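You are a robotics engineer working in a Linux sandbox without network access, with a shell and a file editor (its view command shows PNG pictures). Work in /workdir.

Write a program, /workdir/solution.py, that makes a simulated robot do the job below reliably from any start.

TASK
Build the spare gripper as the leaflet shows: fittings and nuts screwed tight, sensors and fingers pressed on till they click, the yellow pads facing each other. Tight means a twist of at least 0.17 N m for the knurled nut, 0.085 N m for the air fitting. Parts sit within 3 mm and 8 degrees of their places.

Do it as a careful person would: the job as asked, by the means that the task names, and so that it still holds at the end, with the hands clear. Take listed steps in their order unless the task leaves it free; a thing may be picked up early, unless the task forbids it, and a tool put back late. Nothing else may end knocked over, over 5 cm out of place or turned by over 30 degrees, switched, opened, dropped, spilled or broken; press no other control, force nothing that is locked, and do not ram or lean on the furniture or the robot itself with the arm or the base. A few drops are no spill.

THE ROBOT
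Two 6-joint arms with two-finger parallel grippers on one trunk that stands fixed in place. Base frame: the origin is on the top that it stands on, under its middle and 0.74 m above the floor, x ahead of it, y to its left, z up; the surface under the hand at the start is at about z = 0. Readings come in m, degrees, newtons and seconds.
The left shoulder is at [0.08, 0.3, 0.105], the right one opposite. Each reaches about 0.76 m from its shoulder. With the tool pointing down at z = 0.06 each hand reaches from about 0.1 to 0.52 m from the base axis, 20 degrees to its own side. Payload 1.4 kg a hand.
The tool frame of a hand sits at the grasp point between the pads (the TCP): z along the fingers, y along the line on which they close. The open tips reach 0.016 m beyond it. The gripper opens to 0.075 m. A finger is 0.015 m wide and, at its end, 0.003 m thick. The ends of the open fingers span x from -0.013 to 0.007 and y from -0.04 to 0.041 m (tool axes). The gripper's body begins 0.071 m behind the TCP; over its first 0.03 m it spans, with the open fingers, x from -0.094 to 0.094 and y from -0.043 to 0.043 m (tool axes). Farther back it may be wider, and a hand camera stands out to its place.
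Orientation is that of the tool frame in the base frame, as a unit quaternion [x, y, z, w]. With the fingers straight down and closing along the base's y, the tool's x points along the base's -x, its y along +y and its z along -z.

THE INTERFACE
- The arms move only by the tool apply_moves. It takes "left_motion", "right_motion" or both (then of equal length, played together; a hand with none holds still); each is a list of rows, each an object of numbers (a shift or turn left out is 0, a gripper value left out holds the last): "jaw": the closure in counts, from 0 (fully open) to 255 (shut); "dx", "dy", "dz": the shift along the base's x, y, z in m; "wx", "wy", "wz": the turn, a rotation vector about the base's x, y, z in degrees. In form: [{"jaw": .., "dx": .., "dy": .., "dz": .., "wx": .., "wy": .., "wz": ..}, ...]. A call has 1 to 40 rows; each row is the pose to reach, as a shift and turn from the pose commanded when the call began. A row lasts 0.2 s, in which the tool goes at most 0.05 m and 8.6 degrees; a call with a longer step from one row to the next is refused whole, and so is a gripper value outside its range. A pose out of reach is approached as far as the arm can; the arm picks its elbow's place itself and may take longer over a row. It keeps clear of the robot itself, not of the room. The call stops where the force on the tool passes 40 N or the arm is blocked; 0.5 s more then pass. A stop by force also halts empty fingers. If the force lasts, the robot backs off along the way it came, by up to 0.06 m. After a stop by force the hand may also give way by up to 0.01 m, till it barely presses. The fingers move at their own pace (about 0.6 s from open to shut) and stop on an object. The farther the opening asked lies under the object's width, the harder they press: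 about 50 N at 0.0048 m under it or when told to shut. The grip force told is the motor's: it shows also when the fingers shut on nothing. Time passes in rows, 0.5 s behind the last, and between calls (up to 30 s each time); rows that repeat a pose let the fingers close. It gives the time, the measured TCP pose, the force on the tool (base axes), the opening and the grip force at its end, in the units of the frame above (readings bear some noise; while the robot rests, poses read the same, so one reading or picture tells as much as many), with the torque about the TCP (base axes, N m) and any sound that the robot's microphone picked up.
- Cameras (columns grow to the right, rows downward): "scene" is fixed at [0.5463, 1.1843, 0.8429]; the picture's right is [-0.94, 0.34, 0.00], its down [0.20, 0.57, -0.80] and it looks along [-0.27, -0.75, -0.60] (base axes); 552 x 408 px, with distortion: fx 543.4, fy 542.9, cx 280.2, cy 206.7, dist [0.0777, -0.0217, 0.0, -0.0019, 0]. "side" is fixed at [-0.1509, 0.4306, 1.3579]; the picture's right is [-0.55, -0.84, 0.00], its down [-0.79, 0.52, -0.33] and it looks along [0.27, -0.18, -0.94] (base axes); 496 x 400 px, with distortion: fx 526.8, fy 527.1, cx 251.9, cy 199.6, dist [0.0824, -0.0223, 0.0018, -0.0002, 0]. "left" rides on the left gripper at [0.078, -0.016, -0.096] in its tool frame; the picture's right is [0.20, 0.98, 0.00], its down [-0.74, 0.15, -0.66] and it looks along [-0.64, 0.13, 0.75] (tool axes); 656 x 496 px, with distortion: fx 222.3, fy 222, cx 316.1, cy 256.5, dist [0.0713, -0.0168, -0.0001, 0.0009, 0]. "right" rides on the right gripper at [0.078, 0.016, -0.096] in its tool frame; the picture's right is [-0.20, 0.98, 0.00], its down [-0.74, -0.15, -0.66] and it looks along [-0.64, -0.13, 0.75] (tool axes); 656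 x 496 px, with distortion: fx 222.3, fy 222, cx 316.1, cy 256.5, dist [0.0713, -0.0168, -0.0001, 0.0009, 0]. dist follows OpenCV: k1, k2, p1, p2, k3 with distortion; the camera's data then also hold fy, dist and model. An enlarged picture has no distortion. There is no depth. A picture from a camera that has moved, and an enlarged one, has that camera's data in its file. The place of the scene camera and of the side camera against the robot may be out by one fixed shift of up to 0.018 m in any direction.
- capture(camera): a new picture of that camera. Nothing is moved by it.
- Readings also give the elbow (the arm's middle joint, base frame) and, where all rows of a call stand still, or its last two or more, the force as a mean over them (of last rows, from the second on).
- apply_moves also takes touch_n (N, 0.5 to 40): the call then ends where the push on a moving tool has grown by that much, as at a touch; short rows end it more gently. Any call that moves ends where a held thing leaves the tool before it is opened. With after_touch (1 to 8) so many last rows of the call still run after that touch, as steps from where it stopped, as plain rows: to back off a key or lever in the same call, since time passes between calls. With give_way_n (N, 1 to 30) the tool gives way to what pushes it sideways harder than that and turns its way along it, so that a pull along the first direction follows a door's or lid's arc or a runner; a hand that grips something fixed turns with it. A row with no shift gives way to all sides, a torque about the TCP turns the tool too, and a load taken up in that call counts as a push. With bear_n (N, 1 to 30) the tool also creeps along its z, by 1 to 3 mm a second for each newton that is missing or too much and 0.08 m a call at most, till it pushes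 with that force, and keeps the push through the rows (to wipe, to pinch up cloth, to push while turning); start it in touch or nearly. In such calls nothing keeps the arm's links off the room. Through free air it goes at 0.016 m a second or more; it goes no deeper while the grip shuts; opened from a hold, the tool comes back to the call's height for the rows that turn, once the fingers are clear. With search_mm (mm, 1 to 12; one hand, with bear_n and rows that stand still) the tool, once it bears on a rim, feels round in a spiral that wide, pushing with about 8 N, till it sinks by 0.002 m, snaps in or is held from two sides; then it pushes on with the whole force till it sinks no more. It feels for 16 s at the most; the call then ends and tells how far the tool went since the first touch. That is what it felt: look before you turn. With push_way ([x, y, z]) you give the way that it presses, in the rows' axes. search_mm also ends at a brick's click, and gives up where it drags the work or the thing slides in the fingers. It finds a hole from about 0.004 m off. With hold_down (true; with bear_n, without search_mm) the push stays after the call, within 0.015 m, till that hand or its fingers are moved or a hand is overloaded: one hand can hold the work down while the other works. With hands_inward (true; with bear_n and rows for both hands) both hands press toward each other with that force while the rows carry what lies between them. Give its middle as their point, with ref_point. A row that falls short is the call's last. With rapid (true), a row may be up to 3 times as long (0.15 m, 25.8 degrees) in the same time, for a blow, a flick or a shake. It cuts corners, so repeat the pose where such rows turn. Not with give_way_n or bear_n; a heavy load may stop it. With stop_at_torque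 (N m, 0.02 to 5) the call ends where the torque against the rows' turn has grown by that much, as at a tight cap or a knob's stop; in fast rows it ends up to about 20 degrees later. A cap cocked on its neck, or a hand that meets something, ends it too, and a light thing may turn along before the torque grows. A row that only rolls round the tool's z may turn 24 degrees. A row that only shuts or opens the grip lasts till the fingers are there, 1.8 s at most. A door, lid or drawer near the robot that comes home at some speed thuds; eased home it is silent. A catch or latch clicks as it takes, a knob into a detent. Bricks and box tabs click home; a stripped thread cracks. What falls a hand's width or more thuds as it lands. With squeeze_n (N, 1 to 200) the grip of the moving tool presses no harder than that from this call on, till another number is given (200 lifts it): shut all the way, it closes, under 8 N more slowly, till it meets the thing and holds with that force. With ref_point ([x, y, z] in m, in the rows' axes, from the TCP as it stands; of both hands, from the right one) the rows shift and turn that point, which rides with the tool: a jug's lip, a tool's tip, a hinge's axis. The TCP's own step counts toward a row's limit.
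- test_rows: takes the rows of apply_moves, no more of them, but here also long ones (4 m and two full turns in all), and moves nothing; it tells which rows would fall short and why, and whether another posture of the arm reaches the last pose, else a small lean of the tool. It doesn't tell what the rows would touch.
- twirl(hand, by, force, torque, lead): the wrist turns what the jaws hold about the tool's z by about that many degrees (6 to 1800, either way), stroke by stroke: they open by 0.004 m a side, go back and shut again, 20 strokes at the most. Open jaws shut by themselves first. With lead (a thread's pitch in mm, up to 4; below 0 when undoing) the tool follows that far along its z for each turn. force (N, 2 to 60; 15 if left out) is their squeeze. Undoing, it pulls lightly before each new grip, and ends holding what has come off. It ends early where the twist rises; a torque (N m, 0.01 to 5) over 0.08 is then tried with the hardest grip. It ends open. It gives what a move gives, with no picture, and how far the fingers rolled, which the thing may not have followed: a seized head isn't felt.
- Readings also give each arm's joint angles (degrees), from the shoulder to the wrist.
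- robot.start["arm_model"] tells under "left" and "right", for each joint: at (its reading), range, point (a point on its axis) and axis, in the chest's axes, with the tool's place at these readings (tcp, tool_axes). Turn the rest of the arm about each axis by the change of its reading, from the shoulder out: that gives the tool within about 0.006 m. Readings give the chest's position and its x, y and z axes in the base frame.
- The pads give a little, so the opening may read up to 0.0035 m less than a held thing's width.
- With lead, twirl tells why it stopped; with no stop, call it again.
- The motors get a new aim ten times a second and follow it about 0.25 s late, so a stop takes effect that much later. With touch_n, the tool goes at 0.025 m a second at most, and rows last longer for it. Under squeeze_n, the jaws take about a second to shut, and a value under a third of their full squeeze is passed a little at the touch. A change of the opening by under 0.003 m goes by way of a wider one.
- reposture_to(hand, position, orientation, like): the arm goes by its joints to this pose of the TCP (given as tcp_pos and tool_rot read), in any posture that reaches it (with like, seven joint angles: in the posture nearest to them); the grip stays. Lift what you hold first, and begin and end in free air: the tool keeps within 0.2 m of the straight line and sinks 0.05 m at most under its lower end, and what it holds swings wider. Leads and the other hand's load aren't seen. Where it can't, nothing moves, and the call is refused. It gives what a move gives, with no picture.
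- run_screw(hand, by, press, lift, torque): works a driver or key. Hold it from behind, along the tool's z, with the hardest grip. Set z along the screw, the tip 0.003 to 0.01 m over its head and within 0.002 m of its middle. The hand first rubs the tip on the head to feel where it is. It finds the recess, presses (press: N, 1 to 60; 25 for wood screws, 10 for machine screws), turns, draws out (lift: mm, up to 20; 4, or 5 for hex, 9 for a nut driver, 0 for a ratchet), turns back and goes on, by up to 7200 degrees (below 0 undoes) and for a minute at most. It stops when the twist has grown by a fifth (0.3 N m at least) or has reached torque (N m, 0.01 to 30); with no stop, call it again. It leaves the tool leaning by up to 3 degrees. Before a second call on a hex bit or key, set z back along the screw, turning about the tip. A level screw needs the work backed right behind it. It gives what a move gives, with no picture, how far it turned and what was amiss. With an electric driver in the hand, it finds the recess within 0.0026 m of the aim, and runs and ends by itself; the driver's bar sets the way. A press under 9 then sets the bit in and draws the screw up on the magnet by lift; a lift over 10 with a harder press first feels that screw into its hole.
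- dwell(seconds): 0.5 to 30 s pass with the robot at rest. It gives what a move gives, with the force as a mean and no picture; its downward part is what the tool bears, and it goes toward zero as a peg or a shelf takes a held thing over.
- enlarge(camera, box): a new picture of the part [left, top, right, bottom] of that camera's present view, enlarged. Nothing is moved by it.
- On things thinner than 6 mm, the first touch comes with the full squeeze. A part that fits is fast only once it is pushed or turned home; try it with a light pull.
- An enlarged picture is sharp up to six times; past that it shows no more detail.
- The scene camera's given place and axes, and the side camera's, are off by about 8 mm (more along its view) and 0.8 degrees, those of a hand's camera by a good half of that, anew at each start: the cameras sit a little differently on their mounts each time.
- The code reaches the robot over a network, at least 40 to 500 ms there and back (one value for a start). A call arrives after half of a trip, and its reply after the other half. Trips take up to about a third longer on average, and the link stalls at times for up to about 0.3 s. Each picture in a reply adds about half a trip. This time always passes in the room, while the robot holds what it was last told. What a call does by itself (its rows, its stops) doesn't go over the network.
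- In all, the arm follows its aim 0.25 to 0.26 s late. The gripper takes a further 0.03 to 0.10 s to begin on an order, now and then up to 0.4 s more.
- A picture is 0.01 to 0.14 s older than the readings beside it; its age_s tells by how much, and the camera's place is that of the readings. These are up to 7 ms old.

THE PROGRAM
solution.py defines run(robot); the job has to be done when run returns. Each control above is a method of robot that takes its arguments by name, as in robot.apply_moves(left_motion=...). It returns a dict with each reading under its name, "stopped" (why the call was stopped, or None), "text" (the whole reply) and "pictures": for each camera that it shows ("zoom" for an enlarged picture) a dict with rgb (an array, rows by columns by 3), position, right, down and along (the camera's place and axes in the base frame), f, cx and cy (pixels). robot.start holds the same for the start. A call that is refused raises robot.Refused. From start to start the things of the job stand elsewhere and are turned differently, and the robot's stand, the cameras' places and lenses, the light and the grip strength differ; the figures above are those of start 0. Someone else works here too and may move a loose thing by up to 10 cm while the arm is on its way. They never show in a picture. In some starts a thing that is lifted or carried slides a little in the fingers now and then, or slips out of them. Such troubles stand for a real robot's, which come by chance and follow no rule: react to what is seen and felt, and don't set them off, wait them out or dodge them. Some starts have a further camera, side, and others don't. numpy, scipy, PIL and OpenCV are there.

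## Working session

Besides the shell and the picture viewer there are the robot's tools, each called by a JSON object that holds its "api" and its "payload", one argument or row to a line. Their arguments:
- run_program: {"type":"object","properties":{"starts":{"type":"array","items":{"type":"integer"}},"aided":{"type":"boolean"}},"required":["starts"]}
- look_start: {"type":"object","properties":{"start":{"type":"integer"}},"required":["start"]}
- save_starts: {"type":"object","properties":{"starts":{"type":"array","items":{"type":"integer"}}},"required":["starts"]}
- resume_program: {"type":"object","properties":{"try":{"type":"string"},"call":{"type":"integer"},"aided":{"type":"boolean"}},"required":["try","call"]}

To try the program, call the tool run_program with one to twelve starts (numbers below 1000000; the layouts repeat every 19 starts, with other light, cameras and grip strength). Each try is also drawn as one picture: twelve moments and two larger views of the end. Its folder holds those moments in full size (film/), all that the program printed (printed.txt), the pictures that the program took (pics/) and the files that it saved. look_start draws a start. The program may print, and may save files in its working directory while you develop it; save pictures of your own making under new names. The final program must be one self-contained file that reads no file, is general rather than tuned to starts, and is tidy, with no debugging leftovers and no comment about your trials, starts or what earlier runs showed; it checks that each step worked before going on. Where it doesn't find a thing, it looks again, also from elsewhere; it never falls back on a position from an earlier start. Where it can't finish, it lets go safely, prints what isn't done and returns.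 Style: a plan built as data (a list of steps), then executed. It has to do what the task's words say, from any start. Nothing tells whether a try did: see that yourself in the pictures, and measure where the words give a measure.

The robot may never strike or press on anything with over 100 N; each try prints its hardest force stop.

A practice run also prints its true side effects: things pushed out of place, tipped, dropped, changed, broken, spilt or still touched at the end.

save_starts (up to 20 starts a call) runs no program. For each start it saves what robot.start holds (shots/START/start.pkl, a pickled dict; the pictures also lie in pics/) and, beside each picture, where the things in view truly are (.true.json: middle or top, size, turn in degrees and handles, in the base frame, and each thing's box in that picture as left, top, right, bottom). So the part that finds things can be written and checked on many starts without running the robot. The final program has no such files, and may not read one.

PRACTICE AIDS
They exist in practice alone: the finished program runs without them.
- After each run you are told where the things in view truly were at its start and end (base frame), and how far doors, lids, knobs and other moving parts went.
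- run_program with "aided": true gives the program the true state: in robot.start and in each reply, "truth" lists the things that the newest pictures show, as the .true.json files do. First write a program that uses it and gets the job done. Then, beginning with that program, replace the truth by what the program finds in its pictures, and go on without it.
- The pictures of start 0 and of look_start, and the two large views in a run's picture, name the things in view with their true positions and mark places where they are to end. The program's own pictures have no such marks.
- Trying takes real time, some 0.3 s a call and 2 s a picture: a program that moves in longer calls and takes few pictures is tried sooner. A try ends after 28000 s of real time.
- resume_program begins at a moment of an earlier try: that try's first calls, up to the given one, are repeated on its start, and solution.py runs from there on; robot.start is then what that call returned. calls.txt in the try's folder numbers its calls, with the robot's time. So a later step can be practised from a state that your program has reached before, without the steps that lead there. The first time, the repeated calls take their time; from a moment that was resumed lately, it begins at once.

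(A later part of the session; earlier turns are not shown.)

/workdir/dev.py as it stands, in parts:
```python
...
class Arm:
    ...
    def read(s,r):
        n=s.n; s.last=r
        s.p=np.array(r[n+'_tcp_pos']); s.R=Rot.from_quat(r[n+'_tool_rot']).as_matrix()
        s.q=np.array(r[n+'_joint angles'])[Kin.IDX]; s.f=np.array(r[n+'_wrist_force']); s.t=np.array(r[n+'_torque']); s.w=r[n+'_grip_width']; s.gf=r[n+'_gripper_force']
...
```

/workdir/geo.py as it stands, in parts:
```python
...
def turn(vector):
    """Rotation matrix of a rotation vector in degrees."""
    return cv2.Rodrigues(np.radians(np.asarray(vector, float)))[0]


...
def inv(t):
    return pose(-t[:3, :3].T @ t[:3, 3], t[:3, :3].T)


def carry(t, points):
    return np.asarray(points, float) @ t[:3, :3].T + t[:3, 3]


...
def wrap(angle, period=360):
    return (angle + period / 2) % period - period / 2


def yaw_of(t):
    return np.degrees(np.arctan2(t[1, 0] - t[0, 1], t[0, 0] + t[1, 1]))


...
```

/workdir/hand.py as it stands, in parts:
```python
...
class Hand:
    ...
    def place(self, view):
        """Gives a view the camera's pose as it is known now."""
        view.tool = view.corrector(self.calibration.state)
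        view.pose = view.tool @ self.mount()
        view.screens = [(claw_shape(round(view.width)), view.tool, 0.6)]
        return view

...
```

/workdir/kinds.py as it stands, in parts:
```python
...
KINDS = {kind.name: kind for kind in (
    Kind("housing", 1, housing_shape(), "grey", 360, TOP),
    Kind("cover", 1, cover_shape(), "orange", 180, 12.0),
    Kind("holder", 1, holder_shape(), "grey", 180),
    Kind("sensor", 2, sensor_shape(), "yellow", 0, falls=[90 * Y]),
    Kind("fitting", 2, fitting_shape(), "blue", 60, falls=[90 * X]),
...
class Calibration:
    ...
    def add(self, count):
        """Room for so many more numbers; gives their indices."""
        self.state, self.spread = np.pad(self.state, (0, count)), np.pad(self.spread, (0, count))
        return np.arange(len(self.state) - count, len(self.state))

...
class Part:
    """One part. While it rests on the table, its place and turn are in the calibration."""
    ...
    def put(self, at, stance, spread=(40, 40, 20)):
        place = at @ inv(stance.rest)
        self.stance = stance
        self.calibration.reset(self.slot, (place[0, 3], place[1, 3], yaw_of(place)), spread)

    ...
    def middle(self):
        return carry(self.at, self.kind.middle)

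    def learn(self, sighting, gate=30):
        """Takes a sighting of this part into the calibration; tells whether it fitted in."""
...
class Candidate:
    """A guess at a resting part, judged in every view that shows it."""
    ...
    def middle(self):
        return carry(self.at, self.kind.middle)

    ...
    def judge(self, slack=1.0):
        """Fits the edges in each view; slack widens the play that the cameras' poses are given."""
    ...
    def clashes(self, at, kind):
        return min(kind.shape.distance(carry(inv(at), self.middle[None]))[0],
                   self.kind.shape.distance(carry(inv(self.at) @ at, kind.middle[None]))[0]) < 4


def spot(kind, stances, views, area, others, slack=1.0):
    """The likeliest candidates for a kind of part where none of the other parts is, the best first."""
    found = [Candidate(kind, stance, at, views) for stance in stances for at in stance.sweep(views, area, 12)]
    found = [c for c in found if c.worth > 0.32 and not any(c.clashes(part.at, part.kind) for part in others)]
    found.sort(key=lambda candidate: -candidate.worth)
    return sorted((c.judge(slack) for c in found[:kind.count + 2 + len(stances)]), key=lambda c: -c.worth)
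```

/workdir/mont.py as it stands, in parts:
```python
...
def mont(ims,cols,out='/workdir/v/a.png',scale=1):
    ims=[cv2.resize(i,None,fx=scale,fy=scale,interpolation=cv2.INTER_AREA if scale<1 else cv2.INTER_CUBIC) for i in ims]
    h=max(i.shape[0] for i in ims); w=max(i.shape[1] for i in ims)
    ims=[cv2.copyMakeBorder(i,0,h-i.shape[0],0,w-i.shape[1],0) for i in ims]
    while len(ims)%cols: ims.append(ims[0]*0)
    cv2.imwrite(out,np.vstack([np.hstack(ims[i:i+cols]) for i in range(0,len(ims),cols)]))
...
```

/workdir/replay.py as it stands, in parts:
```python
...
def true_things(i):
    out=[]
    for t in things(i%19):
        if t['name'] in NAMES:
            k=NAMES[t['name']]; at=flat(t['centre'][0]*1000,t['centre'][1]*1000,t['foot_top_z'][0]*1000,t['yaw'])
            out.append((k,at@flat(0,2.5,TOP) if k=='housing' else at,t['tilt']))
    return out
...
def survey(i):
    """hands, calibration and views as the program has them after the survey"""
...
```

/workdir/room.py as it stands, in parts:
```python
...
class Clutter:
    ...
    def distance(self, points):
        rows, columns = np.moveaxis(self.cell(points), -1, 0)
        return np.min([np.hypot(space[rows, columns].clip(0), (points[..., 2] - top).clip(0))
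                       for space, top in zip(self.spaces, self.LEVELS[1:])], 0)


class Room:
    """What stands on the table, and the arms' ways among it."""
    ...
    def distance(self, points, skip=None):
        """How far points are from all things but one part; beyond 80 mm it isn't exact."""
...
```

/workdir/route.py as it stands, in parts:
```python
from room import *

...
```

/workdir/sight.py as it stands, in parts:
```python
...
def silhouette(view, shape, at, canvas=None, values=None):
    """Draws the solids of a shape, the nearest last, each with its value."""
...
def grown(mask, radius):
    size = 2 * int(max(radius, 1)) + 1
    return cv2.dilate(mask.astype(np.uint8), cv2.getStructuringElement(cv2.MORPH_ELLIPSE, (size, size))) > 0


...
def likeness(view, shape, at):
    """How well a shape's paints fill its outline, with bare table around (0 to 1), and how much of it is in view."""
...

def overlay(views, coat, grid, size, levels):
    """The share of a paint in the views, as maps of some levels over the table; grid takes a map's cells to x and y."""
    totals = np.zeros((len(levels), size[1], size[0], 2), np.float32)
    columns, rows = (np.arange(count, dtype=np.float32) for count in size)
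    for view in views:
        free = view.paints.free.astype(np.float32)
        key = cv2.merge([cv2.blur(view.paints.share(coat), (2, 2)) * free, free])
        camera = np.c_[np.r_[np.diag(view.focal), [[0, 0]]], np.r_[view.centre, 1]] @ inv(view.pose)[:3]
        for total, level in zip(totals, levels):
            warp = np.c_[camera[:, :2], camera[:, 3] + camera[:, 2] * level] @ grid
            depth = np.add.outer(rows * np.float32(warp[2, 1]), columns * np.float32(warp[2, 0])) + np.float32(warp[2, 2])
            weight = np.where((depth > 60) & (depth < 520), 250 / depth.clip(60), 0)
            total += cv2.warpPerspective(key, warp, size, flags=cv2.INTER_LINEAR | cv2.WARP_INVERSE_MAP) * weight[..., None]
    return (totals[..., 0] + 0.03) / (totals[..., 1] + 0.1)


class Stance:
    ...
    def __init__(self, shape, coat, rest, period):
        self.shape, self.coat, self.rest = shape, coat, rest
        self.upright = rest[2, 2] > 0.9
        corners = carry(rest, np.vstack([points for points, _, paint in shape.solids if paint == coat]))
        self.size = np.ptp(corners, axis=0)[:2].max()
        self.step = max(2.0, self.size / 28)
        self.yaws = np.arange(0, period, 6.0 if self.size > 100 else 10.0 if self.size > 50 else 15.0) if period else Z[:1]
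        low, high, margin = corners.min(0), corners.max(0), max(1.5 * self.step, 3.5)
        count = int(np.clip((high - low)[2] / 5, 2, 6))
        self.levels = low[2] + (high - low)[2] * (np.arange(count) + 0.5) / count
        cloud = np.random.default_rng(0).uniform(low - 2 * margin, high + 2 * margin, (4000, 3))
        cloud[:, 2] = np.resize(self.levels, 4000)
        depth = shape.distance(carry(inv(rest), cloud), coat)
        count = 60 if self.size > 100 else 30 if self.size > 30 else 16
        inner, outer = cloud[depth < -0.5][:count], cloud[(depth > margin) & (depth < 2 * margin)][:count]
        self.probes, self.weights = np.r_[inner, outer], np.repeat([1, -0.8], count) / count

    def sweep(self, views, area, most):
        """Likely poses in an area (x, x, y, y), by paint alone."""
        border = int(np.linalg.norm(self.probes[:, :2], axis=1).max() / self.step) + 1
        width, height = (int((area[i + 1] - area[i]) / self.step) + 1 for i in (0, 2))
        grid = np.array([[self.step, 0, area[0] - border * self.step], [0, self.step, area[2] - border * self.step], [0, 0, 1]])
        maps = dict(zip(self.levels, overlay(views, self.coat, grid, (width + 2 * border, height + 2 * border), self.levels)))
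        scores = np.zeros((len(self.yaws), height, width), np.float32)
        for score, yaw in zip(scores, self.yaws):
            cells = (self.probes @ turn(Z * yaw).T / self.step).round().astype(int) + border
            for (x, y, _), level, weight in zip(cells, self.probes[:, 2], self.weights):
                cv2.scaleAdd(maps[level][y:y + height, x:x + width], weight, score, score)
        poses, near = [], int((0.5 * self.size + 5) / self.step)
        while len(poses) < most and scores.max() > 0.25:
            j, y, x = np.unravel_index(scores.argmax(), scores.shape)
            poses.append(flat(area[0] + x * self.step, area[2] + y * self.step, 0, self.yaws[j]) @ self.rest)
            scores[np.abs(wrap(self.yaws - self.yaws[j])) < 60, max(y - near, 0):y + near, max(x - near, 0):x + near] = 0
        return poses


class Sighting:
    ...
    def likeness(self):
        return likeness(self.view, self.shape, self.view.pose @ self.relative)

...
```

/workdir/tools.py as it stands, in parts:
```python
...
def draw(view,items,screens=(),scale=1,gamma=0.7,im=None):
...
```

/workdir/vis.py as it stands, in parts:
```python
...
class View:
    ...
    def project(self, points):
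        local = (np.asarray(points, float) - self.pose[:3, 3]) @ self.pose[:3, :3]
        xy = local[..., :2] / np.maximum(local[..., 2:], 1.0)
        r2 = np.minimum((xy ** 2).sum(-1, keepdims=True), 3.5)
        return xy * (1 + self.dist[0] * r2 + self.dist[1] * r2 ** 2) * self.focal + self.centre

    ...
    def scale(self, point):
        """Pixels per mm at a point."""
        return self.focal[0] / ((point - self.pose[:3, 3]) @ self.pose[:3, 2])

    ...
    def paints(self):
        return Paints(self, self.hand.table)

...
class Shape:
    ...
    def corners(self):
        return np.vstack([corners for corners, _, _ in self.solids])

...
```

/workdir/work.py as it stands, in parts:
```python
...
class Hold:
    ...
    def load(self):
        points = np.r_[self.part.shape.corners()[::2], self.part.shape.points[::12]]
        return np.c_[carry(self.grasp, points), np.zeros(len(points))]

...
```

```bash
cd /workdir && cat > find.py <<'EOF'
from room import *

TABLE = (-40, 640, -640, 640)
# Tool poses of the left hand from which it overlooks its side: x, y, z, yaw and lean.
SURVEY = [(360, 290, 235, 0, 20), (340, 130, 235, -25, 20), (180, 130, 185, -100, 13), (215, 170, 175, -40, 7),
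          (350, 300, 190, 65, 22), (225, 330, 130, 100, 15), (235, 300, 165, 0, 5)]
GROUPS = [("housing", "cover", "holder"), ("sensor", "fitting", "nut", "pinion", "finger", "rack", "dowel")]


class Finder:
    """Finds the parts in the hand cameras' pictures."""

    def __init__(self, room):
        self.room, self.missing = room, {name: kind.count for name, kind in KINDS.items()}

    def calibrate(self, views):
        """Learns the arms' errors from the parts of striking colour, which even a single view shows well."""
        marks = {}
        for names in (("cover",), ("sensor",), ("nut", "pinion"), ("fitting",)):
            found = [c for view in views for kind in map(KINDS.get, names)
                     for c in spot(kind, kind.stances[:1], [view.hand.place(view)], TABLE, marks, 3.0) if c.worth > 0.55]
            for candidate in sorted(found, key=lambda c: -c.worth):
                sighting = candidate.sightings[0]
                view = sighting.view.hand.place(sighting.view)
                at = view.pose @ sighting.relative
                near = sorted((p for p in marks if p.kind.name in names), key=lambda p: np.linalg.norm(p.at[:2, 3] - at[:2, 3]))
                alike = [p for p in near if p.kind is candidate.kind]
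                known = next((p for p in alike if view not in marks[p] and p.learn(sighting, 20)), None)
                if known:
                    marks[known].append(view)
                elif len(alike) < candidate.kind.count and candidate.worth > 0.6 and not any(
                        np.linalg.norm(p.at[:2, 3] - at[:2, 3]) < 25 for p in near):
                    part = Part(candidate.kind, self.room.calibration)
                    part.put(at, candidate.stance)
                    part.learn(sighting)
                    marks[part] = [view]

    def collect(self, views, area, names, fallen, least):
        """Adds the missing parts of some kinds that the views show, the most convincing first."""
        room = self.room
        for view in views:
            view.hand.place(view)
        found = [c for kind in map(KINDS.get, names) if self.missing[kind.name]
                 for c in spot(kind, kind.stances if fallen else kind.stances[:1], views, area, room.parts)]
        for candidate in sorted(found, key=lambda c: -c.worth):
            kind = candidate.kind
            if candidate.worth > least and self.missing[kind.name] and not any(candidate.clashes(p.at, p.kind) for p in room.parts):
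                part = Part(kind, room.calibration)
                part.put(candidate.at, candidate.stance, (6, 6, 10))
                for sighting in candidate.sightings:
                    if sighting.worth > 0.5 and sighting.seen > 0.7:
                        part.learn(sighting, 20)
                part.worth = candidate.worth
                room.parts.append(part)
                self.missing[kind.name] -= 1
        return found

    def take_stock(self, views):
        for fallen, least in ((False, 0.55), (True, 0.48)):
            for names in GROUPS:
                self.collect(views, TABLE, names, fallen, least)
EOF
sed -i 's/room.py route.py/room.py find.py route.py/' modules.txt; sed -i 's/^from room import \*/from find import */' route.py
cat > t21.py <<'EOF'
from replay import *
from find import *
import sys,time
def setup(i):
    hands,cal,views=survey(i); room=Room.__new__(Room); room.calibration=cal; room.hands=list(hands.values()); room.parts=[]; room.clutter=None
    return room,views
if __name__=='__main__':
  for i in map(int,sys.argv[1:]):
    room,views=setup(i); T=true_things(i); F=Finder(room)
    t=time.time(); F.calibrate(views); t1=time.time()
    pickle.dump((room.calibration.state,room.calibration.spread),open(f'v/cal{i}.pk','wb'))
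    F.take_stock(views); out=[]; used=set()
    for p in room.parts:
        d,j=min((np.linalg.norm(carry(a,p.kind.middle*(tilt<45))[:2]-p.middle[:2]),j) for j,(k,a,tilt) in enumerate(T) if k==p.kind.name) if any(k==p.kind.name for k,_,_ in T) else (999,-1)
        yaw=abs(wrap(yaw_of(T[j][1])-yaw_of(p.at),p.kind.period)) if p.kind.period>60 and p.stance.upright else 0
        if d<15: used.add(j)
        out.append(f"{p.kind.name[:3]}{'' if p.stance.upright else '~'}{100*p.worth:.0f}"+(f'(d{d:.0f},y{yaw:.0f})' if d>5 or yaw>6 else ''))
    print(i,f'{t1-t:.0f}+{time.time()-t1:.0f}s',*out,'MISSED',[(k,a[:2,3].round().astype(int).tolist()) for j,(k,a,_) in enumerate(T) if j not in used],flush=True)
EOF
export OMP_NUM_THREADS=1; (python3 t21.py 0 1 2 3 4 5 6 7 8 9 > v/o1.txt 2>&1 &  python3 t21.py 10 11 12 13 14 15 16 17 18 > v/o2.txt 2>&1; wait); cat v/o1.txt v/o2.txt
```

```text
0 11+27s hol76(d999,y32) cov68 pin76 nut71 nut70 fit65 sen64 sen63 fin62(d7,y1) fit62 fin~51(d27,y0) MISSED [('housing', [365, 182]), ('rack', [187, 452]), ('dowel', [230, -189]), ('rack', [483, 263]), ('dowel', [200, -91]), ('finger', [340, 368])]
1 10+25s hol84 cov69 pin73 nut72 sen71 nut69 sen66 fit66 fit65 rac60 rac58 hou53 fin58 fin53 MISSED [('dowel', [478, -73]), ('dowel', [315, -268])]
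2 11+28s hol82 cov71 hou59 nut73 sen73 sen72 nut70 fit70 pin69 rac65 fit62 fin62 rac65 MISSED [('dowel', [174, -221]), ('rack', [457, 390]), ('dowel', [363, -371]), ('finger', [304, 294])]
3 9+26s hol84 cov71 pin75 nut73 sen69 sen66 fit65 nut63 fit60 rac58 fin55 rac58 fin~53(d23,y0) MISSED [('housing', [338, -96]), ('rack', [216, 17]), ('dowel', [475, -73]), ('dowel', [421, -395]), ('finger', [91, 105])]
4 9+25s hol82(d999,y16) cov64 pin76 nut72 fit71 sen70 fit65 fin60 rac60 sen57(d12,y0) rac60 nut~54 MISSED [('housing', [294, -211]), ('rack', [190, -10]), ('dowel', [380, -325]), ('dowel', [251, -530]), ('finger', [94, -64])]
5 7+18s hol83(d999,y12) cov68 hou57 pin75 nut74 nut70 sen70 fit68 fit63 rac61 sen60 rac59 fin52 MISSED [('dowel', [397, 18]), ('dowel', [489, -106]), ('finger', [455, 551])]
6 7+19s hol82(d999,y72) cov65 nut74 nut72 pin67 sen67 sen66 fit62 fin69 fit~61 MISSED [('housing', [363, -193]), ('rack', [261, 24]), ('dowel', [448, -357]), ('rack', [248, 171]), ('dowel', [268, -331]), ('finger', [59, -73])]
7 7+17s hol77(d999,y83) cov65 hou56 nut71 nut71 fin68 sen64 fit63 fit61 fin59 sen55 MISSED [('pinion', [178, 269]), ('rack', [335, 521]), ('dowel', [426, -43]), ('rack', [25, 444]), ('dowel', [194, 12])]
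8 7+16s hol79 cov72 hou60 sen70 nut69 nut68 rac67 pin65 fit64 fit64 sen61 rac57(d5,y179) MISSED [('rack', [339, -72]), ('dowel', [360, -380]), ('dowel', [340, -449]), ('finger', [386, 312]), ('finger', [207, 230])]
9 7+18s hol82(d999,y53) cov69 pin78 nut74 sen71 nut71 sen70 fit66 fit65 fin55 MISSED [('housing', [366, 103]), ('rack', [346, 511]), ('dowel', [497, -122]), ('rack', [412, -15]), ('dowel', [507, -268]), ('finger', [247, 234])]
10 11+22s hol76(d999,y84) cov72 nut76 nut73 fit64 sen63 fin60 pin60 sen58 fin57(d6,y2) fit53 MISSED [('housing', [251, 299]), ('rack', [325, 569]), ('dowel', [334, -89]), ('rack', [124, 450]), ('dowel', [344, -155])]
11 9+26s hol82(d999,y47) cov67 nut72 pin72 nut70(d5,y0) fit65 rac64 sen62 fit61 sen58(d8,y0) rac64 MISSED [('housing', [316, 106]), ('dowel', [497, -28]), ('rack', [444, 437]), ('dowel', [207, 37]), ('finger', [200, 481]), ('finger', [148, 358])]
12 9+28s hol79(d999,y69) cov67 nut73 fin67 pin67 nut66 sen65 sen64 rac62 fit59 rac61 fin48 MISSED [('housing', [354, 186]), ('rack', [320, 533]), ('dowel', [409, -180]), ('dowel', [278, -193]), ('fitting', [463, -97])]
13 11+31s hol81(d999,y26) cov70 nut73 pin70 nut70 fin66 rac64 fit63 sen63 sen62 rac64 fit51 MISSED [('housing', [266, 85]), ('rack', [315, 447]), ('dowel', [207, -255]), ('dowel', [255, -236]), ('finger', [453, 210])]
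14 9+22s hol77(d999,y65) cov64 pin72 sen71 nut70 nut66 fit64 fin63(d6,y2) fit62 rac60(d2,y180) sen59 rac58(d9,y0) fin~58(d24,y0) MISSED [('housing', [289, 223]), ('rack', [360, 69]), ('dowel', [86, 38]), ('dowel', [417, 211]), ('finger', [-3, 420])]
15 8+26s hol82 cov73 hou57 pin68 nut68 fit64 rac63 sen59 nut59 rac63 fin60 fit55 fin55 MISSED [('dowel', [227, -242]), ('rack', [299, -143]), ('dowel', [491, -68]), ('sensor', [187, -170])]
16 9+24s hol82(d999,y19) cov67 sen75 nut74 pin73 nut72 fit68 fit62 fin59 rac58 rac60 sen52 fin49 MISSED [('housing', [334, 68]), ('dowel', [439, 173]), ('rack', [458, 329]), ('dowel', [475, -33])]
17 8+22s hol79(d999,y55) cov64 nut71 sen69 nut67 sen64 pin64 fin56(d4,y33) fin~64 fit54 MISSED [('housing', [241, 215]), ('rack', [223, 102]), ('dowel', [176, 40]), ('rack', [197, 379]), ('dowel', [341, -5]), ('fitting', [409, 76])]
18 7+23s hol80(d999,y44) cov69 nut74 nut71 pin71 fit67 rac67 sen66 fit64 fin62 sen61 rac67 MISSED [('housing', [367, 88]), ('dowel', [345, -201]), ('rack', [265, 346]), ('dowel', [519, -74]), ('finger', [203, 453])]
```

```bash
cd /workdir && cat > t22.py <<'EOF'
from t21 import *
def calibrated(i):
    room,views=setup(i); st,sp=pickle.load(open(f'v/cal{i}.pk','rb')); room.calibration.state=st; room.calibration.spread=sp
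    for v in views: v.hand.place(v)
    return room,views
if __name__=='__main__':
  names=sys.argv[1].split(',')
  for i in map(int,sys.argv[2:]):
    room,views=calibrated(i); T=true_things(i); out=[]
    for name in names:
        kind=KINDS[name]; P=kind.stances[0].sweep(views,TABLE,60)
        for k,a,tilt in T:
            if k==name and tilt<45:
                r=[j for j,p in enumerate(P) if np.linalg.norm(carry(p,kind.middle)[:2]-carry(a,kind.middle)[:2])<12 and (kind.period<90 or abs(wrap(yaw_of(p)-yaw_of(a),kind.period))<25)]
                c=Candidate(kind,kind.stances[0],P[r[0]] if r else a,views); w=c.worth
                out.append(f"{name[:3]} r{r[0] if r else '-'}/{len(P)} {w:.2f}>{c.judge().worth if c.views else 0:.2f} n{len(c.views)};")
    print(i,*out,flush=True)
EOF
export OMP_NUM_THREADS=1; python3 t22.py housing,rack,dowel,finger 0 2 3 6 11 & python3 t22.py housing,rack,dowel,finger 8 9 14 17 ; wait
```

```text
0 hou r-/60 0.57>0.67 n5; rac r3/60 0.35>0.53 n3; rac r12/60 0.42>0.52 n6; dow r-/60 0.49>0.58 n5; dow r-/60 0.38>0.57 n4; fin r1/60 0.48>0.62 n3; fin r3/60 0.32>0.50 n6;
8 hou r-/60 0.47>0.60 n4; rac r25/60 0.42>0.55 n6; rac r1/60 0.56>0.67 n5; dow r-/60 0.56>0.50 n4; dow r-/60 0.67>0.54 n4; fin r-/60 0.23>0.47 n5; fin r1/60 0.54>0.25 n5;
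2 hou r3/57 0.39>0.59 n5; rac r1/60 0.62>0.65 n5; rac r5/60 0.35>0.49 n6; dow r-/60 0.58>0.64 n3; dow r-/60 0.43>0.47 n4; fin r2/60 0.47>0.68 n5; fin r4/60 0.29>0.61 n5;
9 hou r-/60 0.51>0.64 n7; rac r26/60 0.35>0.51 n4; rac r14/60 0.41>0.53 n7; dow r-/60 0.49>0.61 n4; dow r-/60 0.47>0.56 n6; fin r0/60 0.40>0.55 n4; fin r23/60 0.45>0.56 n4;
3 hou r-/59 0.57>0.66 n6; rac r21/60 0.47>0.57 n4; rac r0/60 0.48>0.58 n6; dow r-/60 0.56>0.63 n7; dow r-/60 0.44>0.46 n3; fin r2/60 0.37>0.22 n3; fin r0/60 0.38>0.55 n4;
14 hou r-/60 0.59>0.64 n4; rac r33/60 0.41>0.51 n6; rac r1/60 0.55>0.58 n4; dow r-/60 0.60>0.67 n3; dow r-/60 0.70>0.63 n4; fin r31/60 0.46>0.47 n1; fin r0/60 0.50>0.63 n2;
6 hou r-/58 0.61>0.66 n5; rac r18/60 0.42>0.56 n5; rac r13/60 0.47>0.56 n5; dow r-/60 0.61>0.62 n3; dow r-/60 0.62>0.60 n4; fin r1/60 0.33>0.46 n1; fin r3/60 0.26>0.59 n3;
17 hou r-/60 0.40>0.56 n4; rac r20/60 0.40>0.47 n4; rac r4/60 0.44>0.62 n3; dow r-/60 0.43>0.57 n4; dow r-/60 0.57>0.61 n6; fin r0/60 0.29>0.55 n3;
11 hou r-/60 0.61>0.64 n7; rac r0/60 0.50>0.64 n5; rac r28/60 0.40>0.50 n4; dow r-/60 0.50>0.68 n7; dow r-/60 0.44>0.60 n4; fin r18/60 0.45>0.71 n3; fin r0/60 0.23>0.40 n2;
```

```bash
cd /workdir && cat > t23.py <<'EOF'
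from t22 import *
i=int(sys.argv[1]); room,views=calibrated(i); T=true_things(i); ims=[]
for coat,level in (('grey',25),('black',15),('bare',0)):
    grid=np.array([[2,0,-40],[0,2,-640],[0,0,1.]]); m=overlay(views,coat,grid,(340,640),[level])[0]
    im=cv2.cvtColor((m.clip(0,1)*255).astype(np.uint8),cv2.COLOR_GRAY2RGB)
    for k,a,_ in T: cv2.circle(im,(int((a[0,3]+40)/2),int((a[1,3]+640)/2)),1,(255,0,0),-1)
    ims.append(im)
mont(ims,3,scale=1.2)
EOF
OMP_NUM_THREADS=1 python3 t23.py 0
```

```text
(no output)
```

View /workdir/v/a.png

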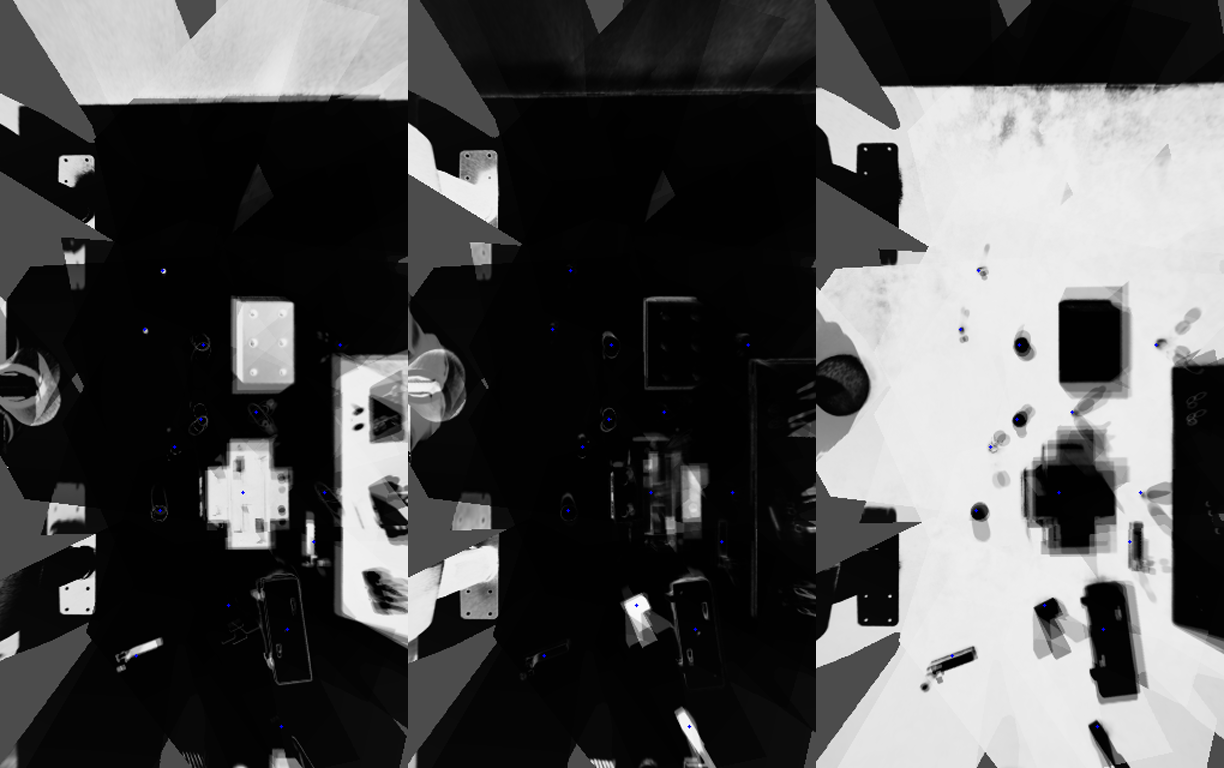

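```bash
cd /workdir && python3 - <<'EOF'
s=open('sight.py').read()
s=s.replace('''def overlay(views, coat, grid, size, levels):
    """The share of a paint in the views, as maps of some levels over the table; grid takes a map's cells to x and y."""''','''def overlay(views, coat, others, grid, size, levels):
    """The share of a paint outside the other parts, as maps at some levels; grid takes a map's cells to x and y."""''')
s=s.replace('''        free = view.paints.free.astype(np.float32)
''','''        known = np.zeros(view.rgb.shape[:2], np.uint8)
        for part in others:
            silhouette(view, part.shape, part.at, known)
        free = (view.paints.free & ~grown(known, 2)).astype(np.float32)
''')
a=s.index('        count = int(np.clip((high - low)[2] / 5'); b=s.index('        poses, near = [], int(')
s=s[:a]+'''        count = int(np.clip(5 * (high - low)[2] / self.size, 1, 5))
        self.levels = high[2] - 0.8 - (high - low)[2] * np.arange(count) / count
        if len(cv2.convexHull(corners[corners[:, 2] > self.levels[0], :2].astype(np.float32))) and count == 1:
            pass
        cloud = np.random.default_rng(0).uniform(low - 2 * margin, high + 2 * margin, (4000, 3))
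        cloud[:, 2] = np.resize(self.levels, 4000)
        count, local = 15 if self.size > 100 else 8 if self.size > 30 else 4, carry(inv(rest), cloud)
        around = cloud[np.abs(shape.distance(local) - 1.5 * margin) < 0.5 * margin]
        sector = np.argmax((around - (low + high) / 2) / (high - low + 3 * margin) @ np.array([X, Y, -X, -Y]).T, 1)
        self.probes = [cloud[shape.distance(local, coat) < -0.5][:4 * count]] + [around[sector == k][:count] for k in range(4)]

    def sweep(self, views, area, others, most):
        """Likely poses in an area (x, x, y, y), by paint alone."""
        border = int(np.linalg.norm(np.vstack(self.probes)[:, :2], axis=1).max() / self.step) + 1
        width, height = (int((area[i + 1] - area[i]) / self.step) + 1 for i in (0, 2))
        grid = np.array([[self.step, 0, area[0] - border * self.step], [0, self.step, area[2] - border * self.step], [0, 0, 1]])
        maps = dict(zip(self.levels, overlay(views, self.coat, others, grid, (width + 2 * border, height + 2 * border), self.levels)))

        def mean_paint(probes, yaw):
            cells = (probes @ turn(Z * yaw).T / self.step).round().astype(int) + border
            return sum(maps[z][y:y + height, x:x + width] for (x, y, _), z in zip(cells, probes[:, 2])) / len(probes)

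        scores = np.zeros((len(self.yaws), height, width), np.float32)
        for score, yaw in zip(scores, self.yaws):
            inner, *sides = (mean_paint(probes, yaw) for probes in self.probes)
            score += inner - 0.1 * sum(sides) - 0.5 * np.max(sides, 0)
'''+s[b:]
s=s.replace('''        if len(cv2.convexHull(corners[corners[:, 2] > self.levels[0], :2].astype(np.float32))) and count == 1:
            pass
''','')
s=s.replace('''        count = int(np.clip(5 * (high - low)[2] / self.size, 1, 5))
        self.levels = high[2] - 0.8 - (high - low)[2] * np.arange(count) / count
''','''        top = corners[:, 2].max() if self.size < 100 else np.percentile(corners[:, 2], 30)
        self.levels = np.array([top - 0.8])
''') if False else s
s=s.replace("scores.max() > 0.25","scores.max() > 0.15")
open('sight.py','w').write(s)
s=open('kinds.py').read()
s=s.replace("stance.sweep(views, area, 12)","stance.sweep(views, area, others, 12)")
open('kinds.py','w').write(s)
EOF
OMP_NUM_THREADS=1 python3 - <<'EOF'
from t22 import *
for k in KINDS.values():
    for st in k.stances: print(k.name,st.size.round(),st.levels.round(1),[len(p) for p in st.probes])
EOF
```

```text
housing 170.0 [58.6] [4, 15, 15, 15, 4]
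cover 170.0 [19.2] [60, 15, 15, 15, 15]
holder 132.0 [25.2] [60, 15, 15, 15, 15]
sensor 16.0 [37.2 33.1 29.  25.  20.9] [16, 4, 4, 4, 4]
sensor 20.0 [15.1  9.8  4.5] [16, 4, 4, 4, 4]
fitting 16.0 [35.2] [16, 4, 4, 4, 4]
fitting 16.0 [16.2 12.2  8.2  4.2] [16, 4, 4, 4, 4]
nut 24.0 [17.  11.1  5.1] [16, 4, 4, 4, 4]
nut 24.0 [23.4 18.6 13.7  8.9  4. ] [16, 4, 4, 4, 4]
nut 24.0 [17.  11.1  5.1] [16, 4, 4, 4, 4]
pinion 20.0 [25.2 20.  14.8  9.6  4.4] [16, 4, 4, 4, 4]
pinion 26.0 [19.4 12.7  5.9] [16, 4, 4, 4, 4]
finger 37.0 [67.2 53.6 40.  26.4 12.8] [32, 8, 8, 8, 8]
finger 68.0 [19.8] [32, 8, 8, 8, 8]
finger 68.0 [17.2] [32, 8, 8, 8, 8]
finger 68.0 [36.3 17.8] [32, 8, 8, 8, 8]
finger 68.0 [36.3 17.8] [32, 8, 8, 8, 8]
rack 76.0 [35.2 17.2] [32, 8, 8, 8, 8]
rack 76.0 [13.6] [32, 8, 8, 8, 8]
rack 76.0 [13.6] [32, 8, 8, 8, 8]
dowel 8.0 [27.1] [16, 4, 4, 4, 4]
dowel 8.0 [8.4 6.7 5.  3.4 1.7] [16, 4, 4, 4, 4]
```

```bash
cd /workdir && python3 - <<'EOF'
s=open('sight.py').read()
a=s.index('        count = int(np.clip(5 * (high - low)[2]'); b=s.index('    def sweep(self')
s=s[:a]+'''        cloud = np.random.default_rng(0).uniform(low - 2 * margin, high + 2 * margin, (20000, 3))
        cloud[:, 2] = high[2] - 0.8 - 5 * np.floor((high[2] - cloud[:, 2]) / 5)
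        depth, over = (shape.distance(carry(inv(rest), cloud + Z * rise), coat) for rise in (0, 10))
        inner = cloud[(depth < -0.5) & (over > 0)]
        levels, counts = np.unique(inner[:, 2], return_counts=True)
        self.levels, count = levels[np.argsort(-counts)[:3]], 15 if self.size > 100 else 8 if self.size > 30 else 4
        around = cloud[np.abs(shape.distance(carry(inv(rest), cloud)) - 1.5 * margin) < 0.5 * margin]
        sector = np.argmax((around - (low + high) / 2) / (high - low + 3 * margin) @ np.array([X, Y, -X, -Y]).T, 1)
        self.probes = [points[np.isin(points[:, 2], self.levels)][:count * (4 if points is inner else 1)]
                       for points in [inner] + [around[sector == k] for k in range(4)]]

'''+s[b:]
open('sight.py','w').write(s)
s=open('t22.py').read()
s=s.replace("P=kind.stances[0].sweep(views,TABLE,60)","P=kind.stances[0].sweep(views,TABLE,[type('P',(),dict(shape=KINDS[k].shape,at=a)) for k,a,_ in T if k in GROUPS[0] and name not in GROUPS[0]],60)")
open('t22.py','w').write(s)
EOF
export OMP_NUM_THREADS=1; python3 - <<'EOF'
import time; t=time.time()
from t22 import *
print(time.time()-t)
for k in KINDS.values(): print(k.name,[(st.levels.round().tolist(),min(len(p) for p in st.probes)) for st in k.stances])
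EOF
python3 t22.py housing,rack,dowel,finger 0 2 3 6 11 & python3 t22.py housing,rack,dowel,finger 8 9 14 17 ; wait
```

```text
1.020707368850708
housing [([29.0, 34.0, 24.0], 15)]
cover [([14.0, 19.0], 15)]
holder [([25.0, 20.0], 15)]
sensor [([37.0, 32.0], 4), ([10.0, 5.0, 15.0], 4)]
fitting [([35.0], 4), ([11.0, 6.0, 16.0], 4)]
nut [([12.0, 17.0], 4), ([18.0, 13.0, 8.0], 4), ([7.0, 2.0, 17.0], 4)]
pinion [([20.0, 5.0, 10.0], 4), ([14.0, 9.0, 19.0], 4)]
finger [([12.0, 17.0, 62.0], 8), ([15.0, 10.0, 20.0], 8), ([17.0, 12.0], 8), ([31.0, 36.0], 8), ([16.0, 36.0, 31.0], 8)]
rack [([5.0, 10.0, 30.0], 8), ([9.0, 14.0, 4.0], 8), ([9.0, 14.0, 4.0], 8)]
dowel [([27.0], 4), ([3.0, 8.0], 4)]
8 hou r0/60 0.48>0.60 n4; rac r2/60 0.43>0.55 n6; rac r0/60 0.60>0.67 n5; dow r1/60 0.56>0.51 n4; dow r0/60 0.70>0.54 n4; fin r0/60 0.26>0.47 n5; fin r-/60 0.29>0.26 n5;
0 hou r0/60 0.58>0.67 n5; rac r0/60 0.39>0.53 n3; rac r1/60 0.39>0.52 n6; dow r2/60 0.50>0.58 n5; dow r12/60 0.39>0.57 n4; fin r1/60 0.39>0.55 n3; fin r2/60 0.26>0.43 n6;
9 hou r0/60 0.46>0.64 n7; rac r1/60 0.35>0.51 n4; rac r0/60 0.43>0.53 n7; dow r1/60 0.59>0.61 n4; dow r3/60 0.51>0.56 n6; fin r5/60 0.33>0.54 n4; fin r25/60 0.32>0.33 n4;
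2 hou r0/60 0.45>0.59 n5; rac r2/60 0.54>0.70 n4; rac r1/60 0.37>0.49 n6; dow r3/60 0.62>0.64 n3; dow r1/60 0.38>0.35 n4; fin r0/60 0.48>0.68 n5; fin r11/60 0.46>0.72 n5;
14 hou r0/60 0.56>0.64 n4; rac r2/60 0.42>0.51 n6; rac r1/60 0.61>0.69 n4; dow r1/60 0.60>0.67 n3; dow r0/60 0.65>0.62 n4; fin r-/60 0.41>0.46 n1; fin r17/60 0.48>0.61 n2;
3 hou r0/60 0.58>0.66 n6; rac r4/60 0.46>0.56 n4; rac r0/60 0.43>0.58 n6; dow r-/60 0.56>0.63 n7; dow r0/60 0.47>0.46 n3; fin r1/60 0.26>0.24 n3; fin r0/60 0.27>0.55 n4;
17 hou r0/60 0.41>0.56 n4; rac r3/60 0.40>0.47 n4; rac r0/60 0.49>0.62 n3; dow r8/60 0.46>0.61 n4; dow r0/60 0.62>0.62 n6; fin r5/60 0.24>0.45 n3;
6 hou r0/60 0.59>0.66 n5; rac r2/60 0.43>0.56 n5; rac r0/60 0.47>0.56 n5; dow r0/60 0.62>0.61 n3; dow r2/60 0.57>0.60 n4; fin r-/60 0.31>0.46 n1; fin r5/60 0.40>0.69 n3;
11 hou r0/60 0.54>0.64 n7; rac r0/60 0.54>0.64 n5; rac r2/60 0.41>0.50 n4; dow r22/60 0.70>0.68 n7; dow r1/60 0.53>0.59 n4; fin r-/60 0.65>0.71 n3; fin r0/60 0.31>0.47 n2;
```

```bash
cd /workdir && cat > t24.py <<'EOF'
from t22 import *
def crop(v,kind,at,size=150,txt=''):
    im=draw(v,[(kind.shape,at)],v.screens,gamma=0.6); c=v.project(carry(at,kind.middle)); r=max(kind.reach*v.scale(at[:3,3])*1.4,20)
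    k=im.shape[1]/v.rgb.shape[1]; M=np.array([[size/2/r/k,0,size/2-c[0]*size/2/r],[0,size/2/r/k,size/2-c[1]*size/2/r]]); o=cv2.warpAffine(im,M,(size,size))[::-1,::-1].copy()
    cv2.putText(o,txt,(2,11),0,.38,(255,0,255),1); return o
if __name__=='__main__':
  ims=[]
  for arg in sys.argv[1:]:
    i,name,j=arg.split(':'); room,views=calibrated(int(i)); kind=KINDS[name]; a=[a for k,a,_ in true_things(int(i)) if k==name][int(j)]
    c=Candidate(kind,kind.stances[0],a,views).judge()
    row=[crop(s.view,kind,s.at,170,f'{arg[:2]} m{s.match:.2f} l{s.likeness[0]:.2f} s{s.seen:.1f}') for s in c.sightings[:6]]
    ims+=row+[np.zeros_like(row[0])]*(6-len(row))
  mont(ims,6,scale=1)
EOF
OMP_NUM_THREADS=1 python3 t24.py 3:finger:0 8:finger:0 8:finger:1 9:finger:1 2:dowel:1
```

```text
(no output)
```

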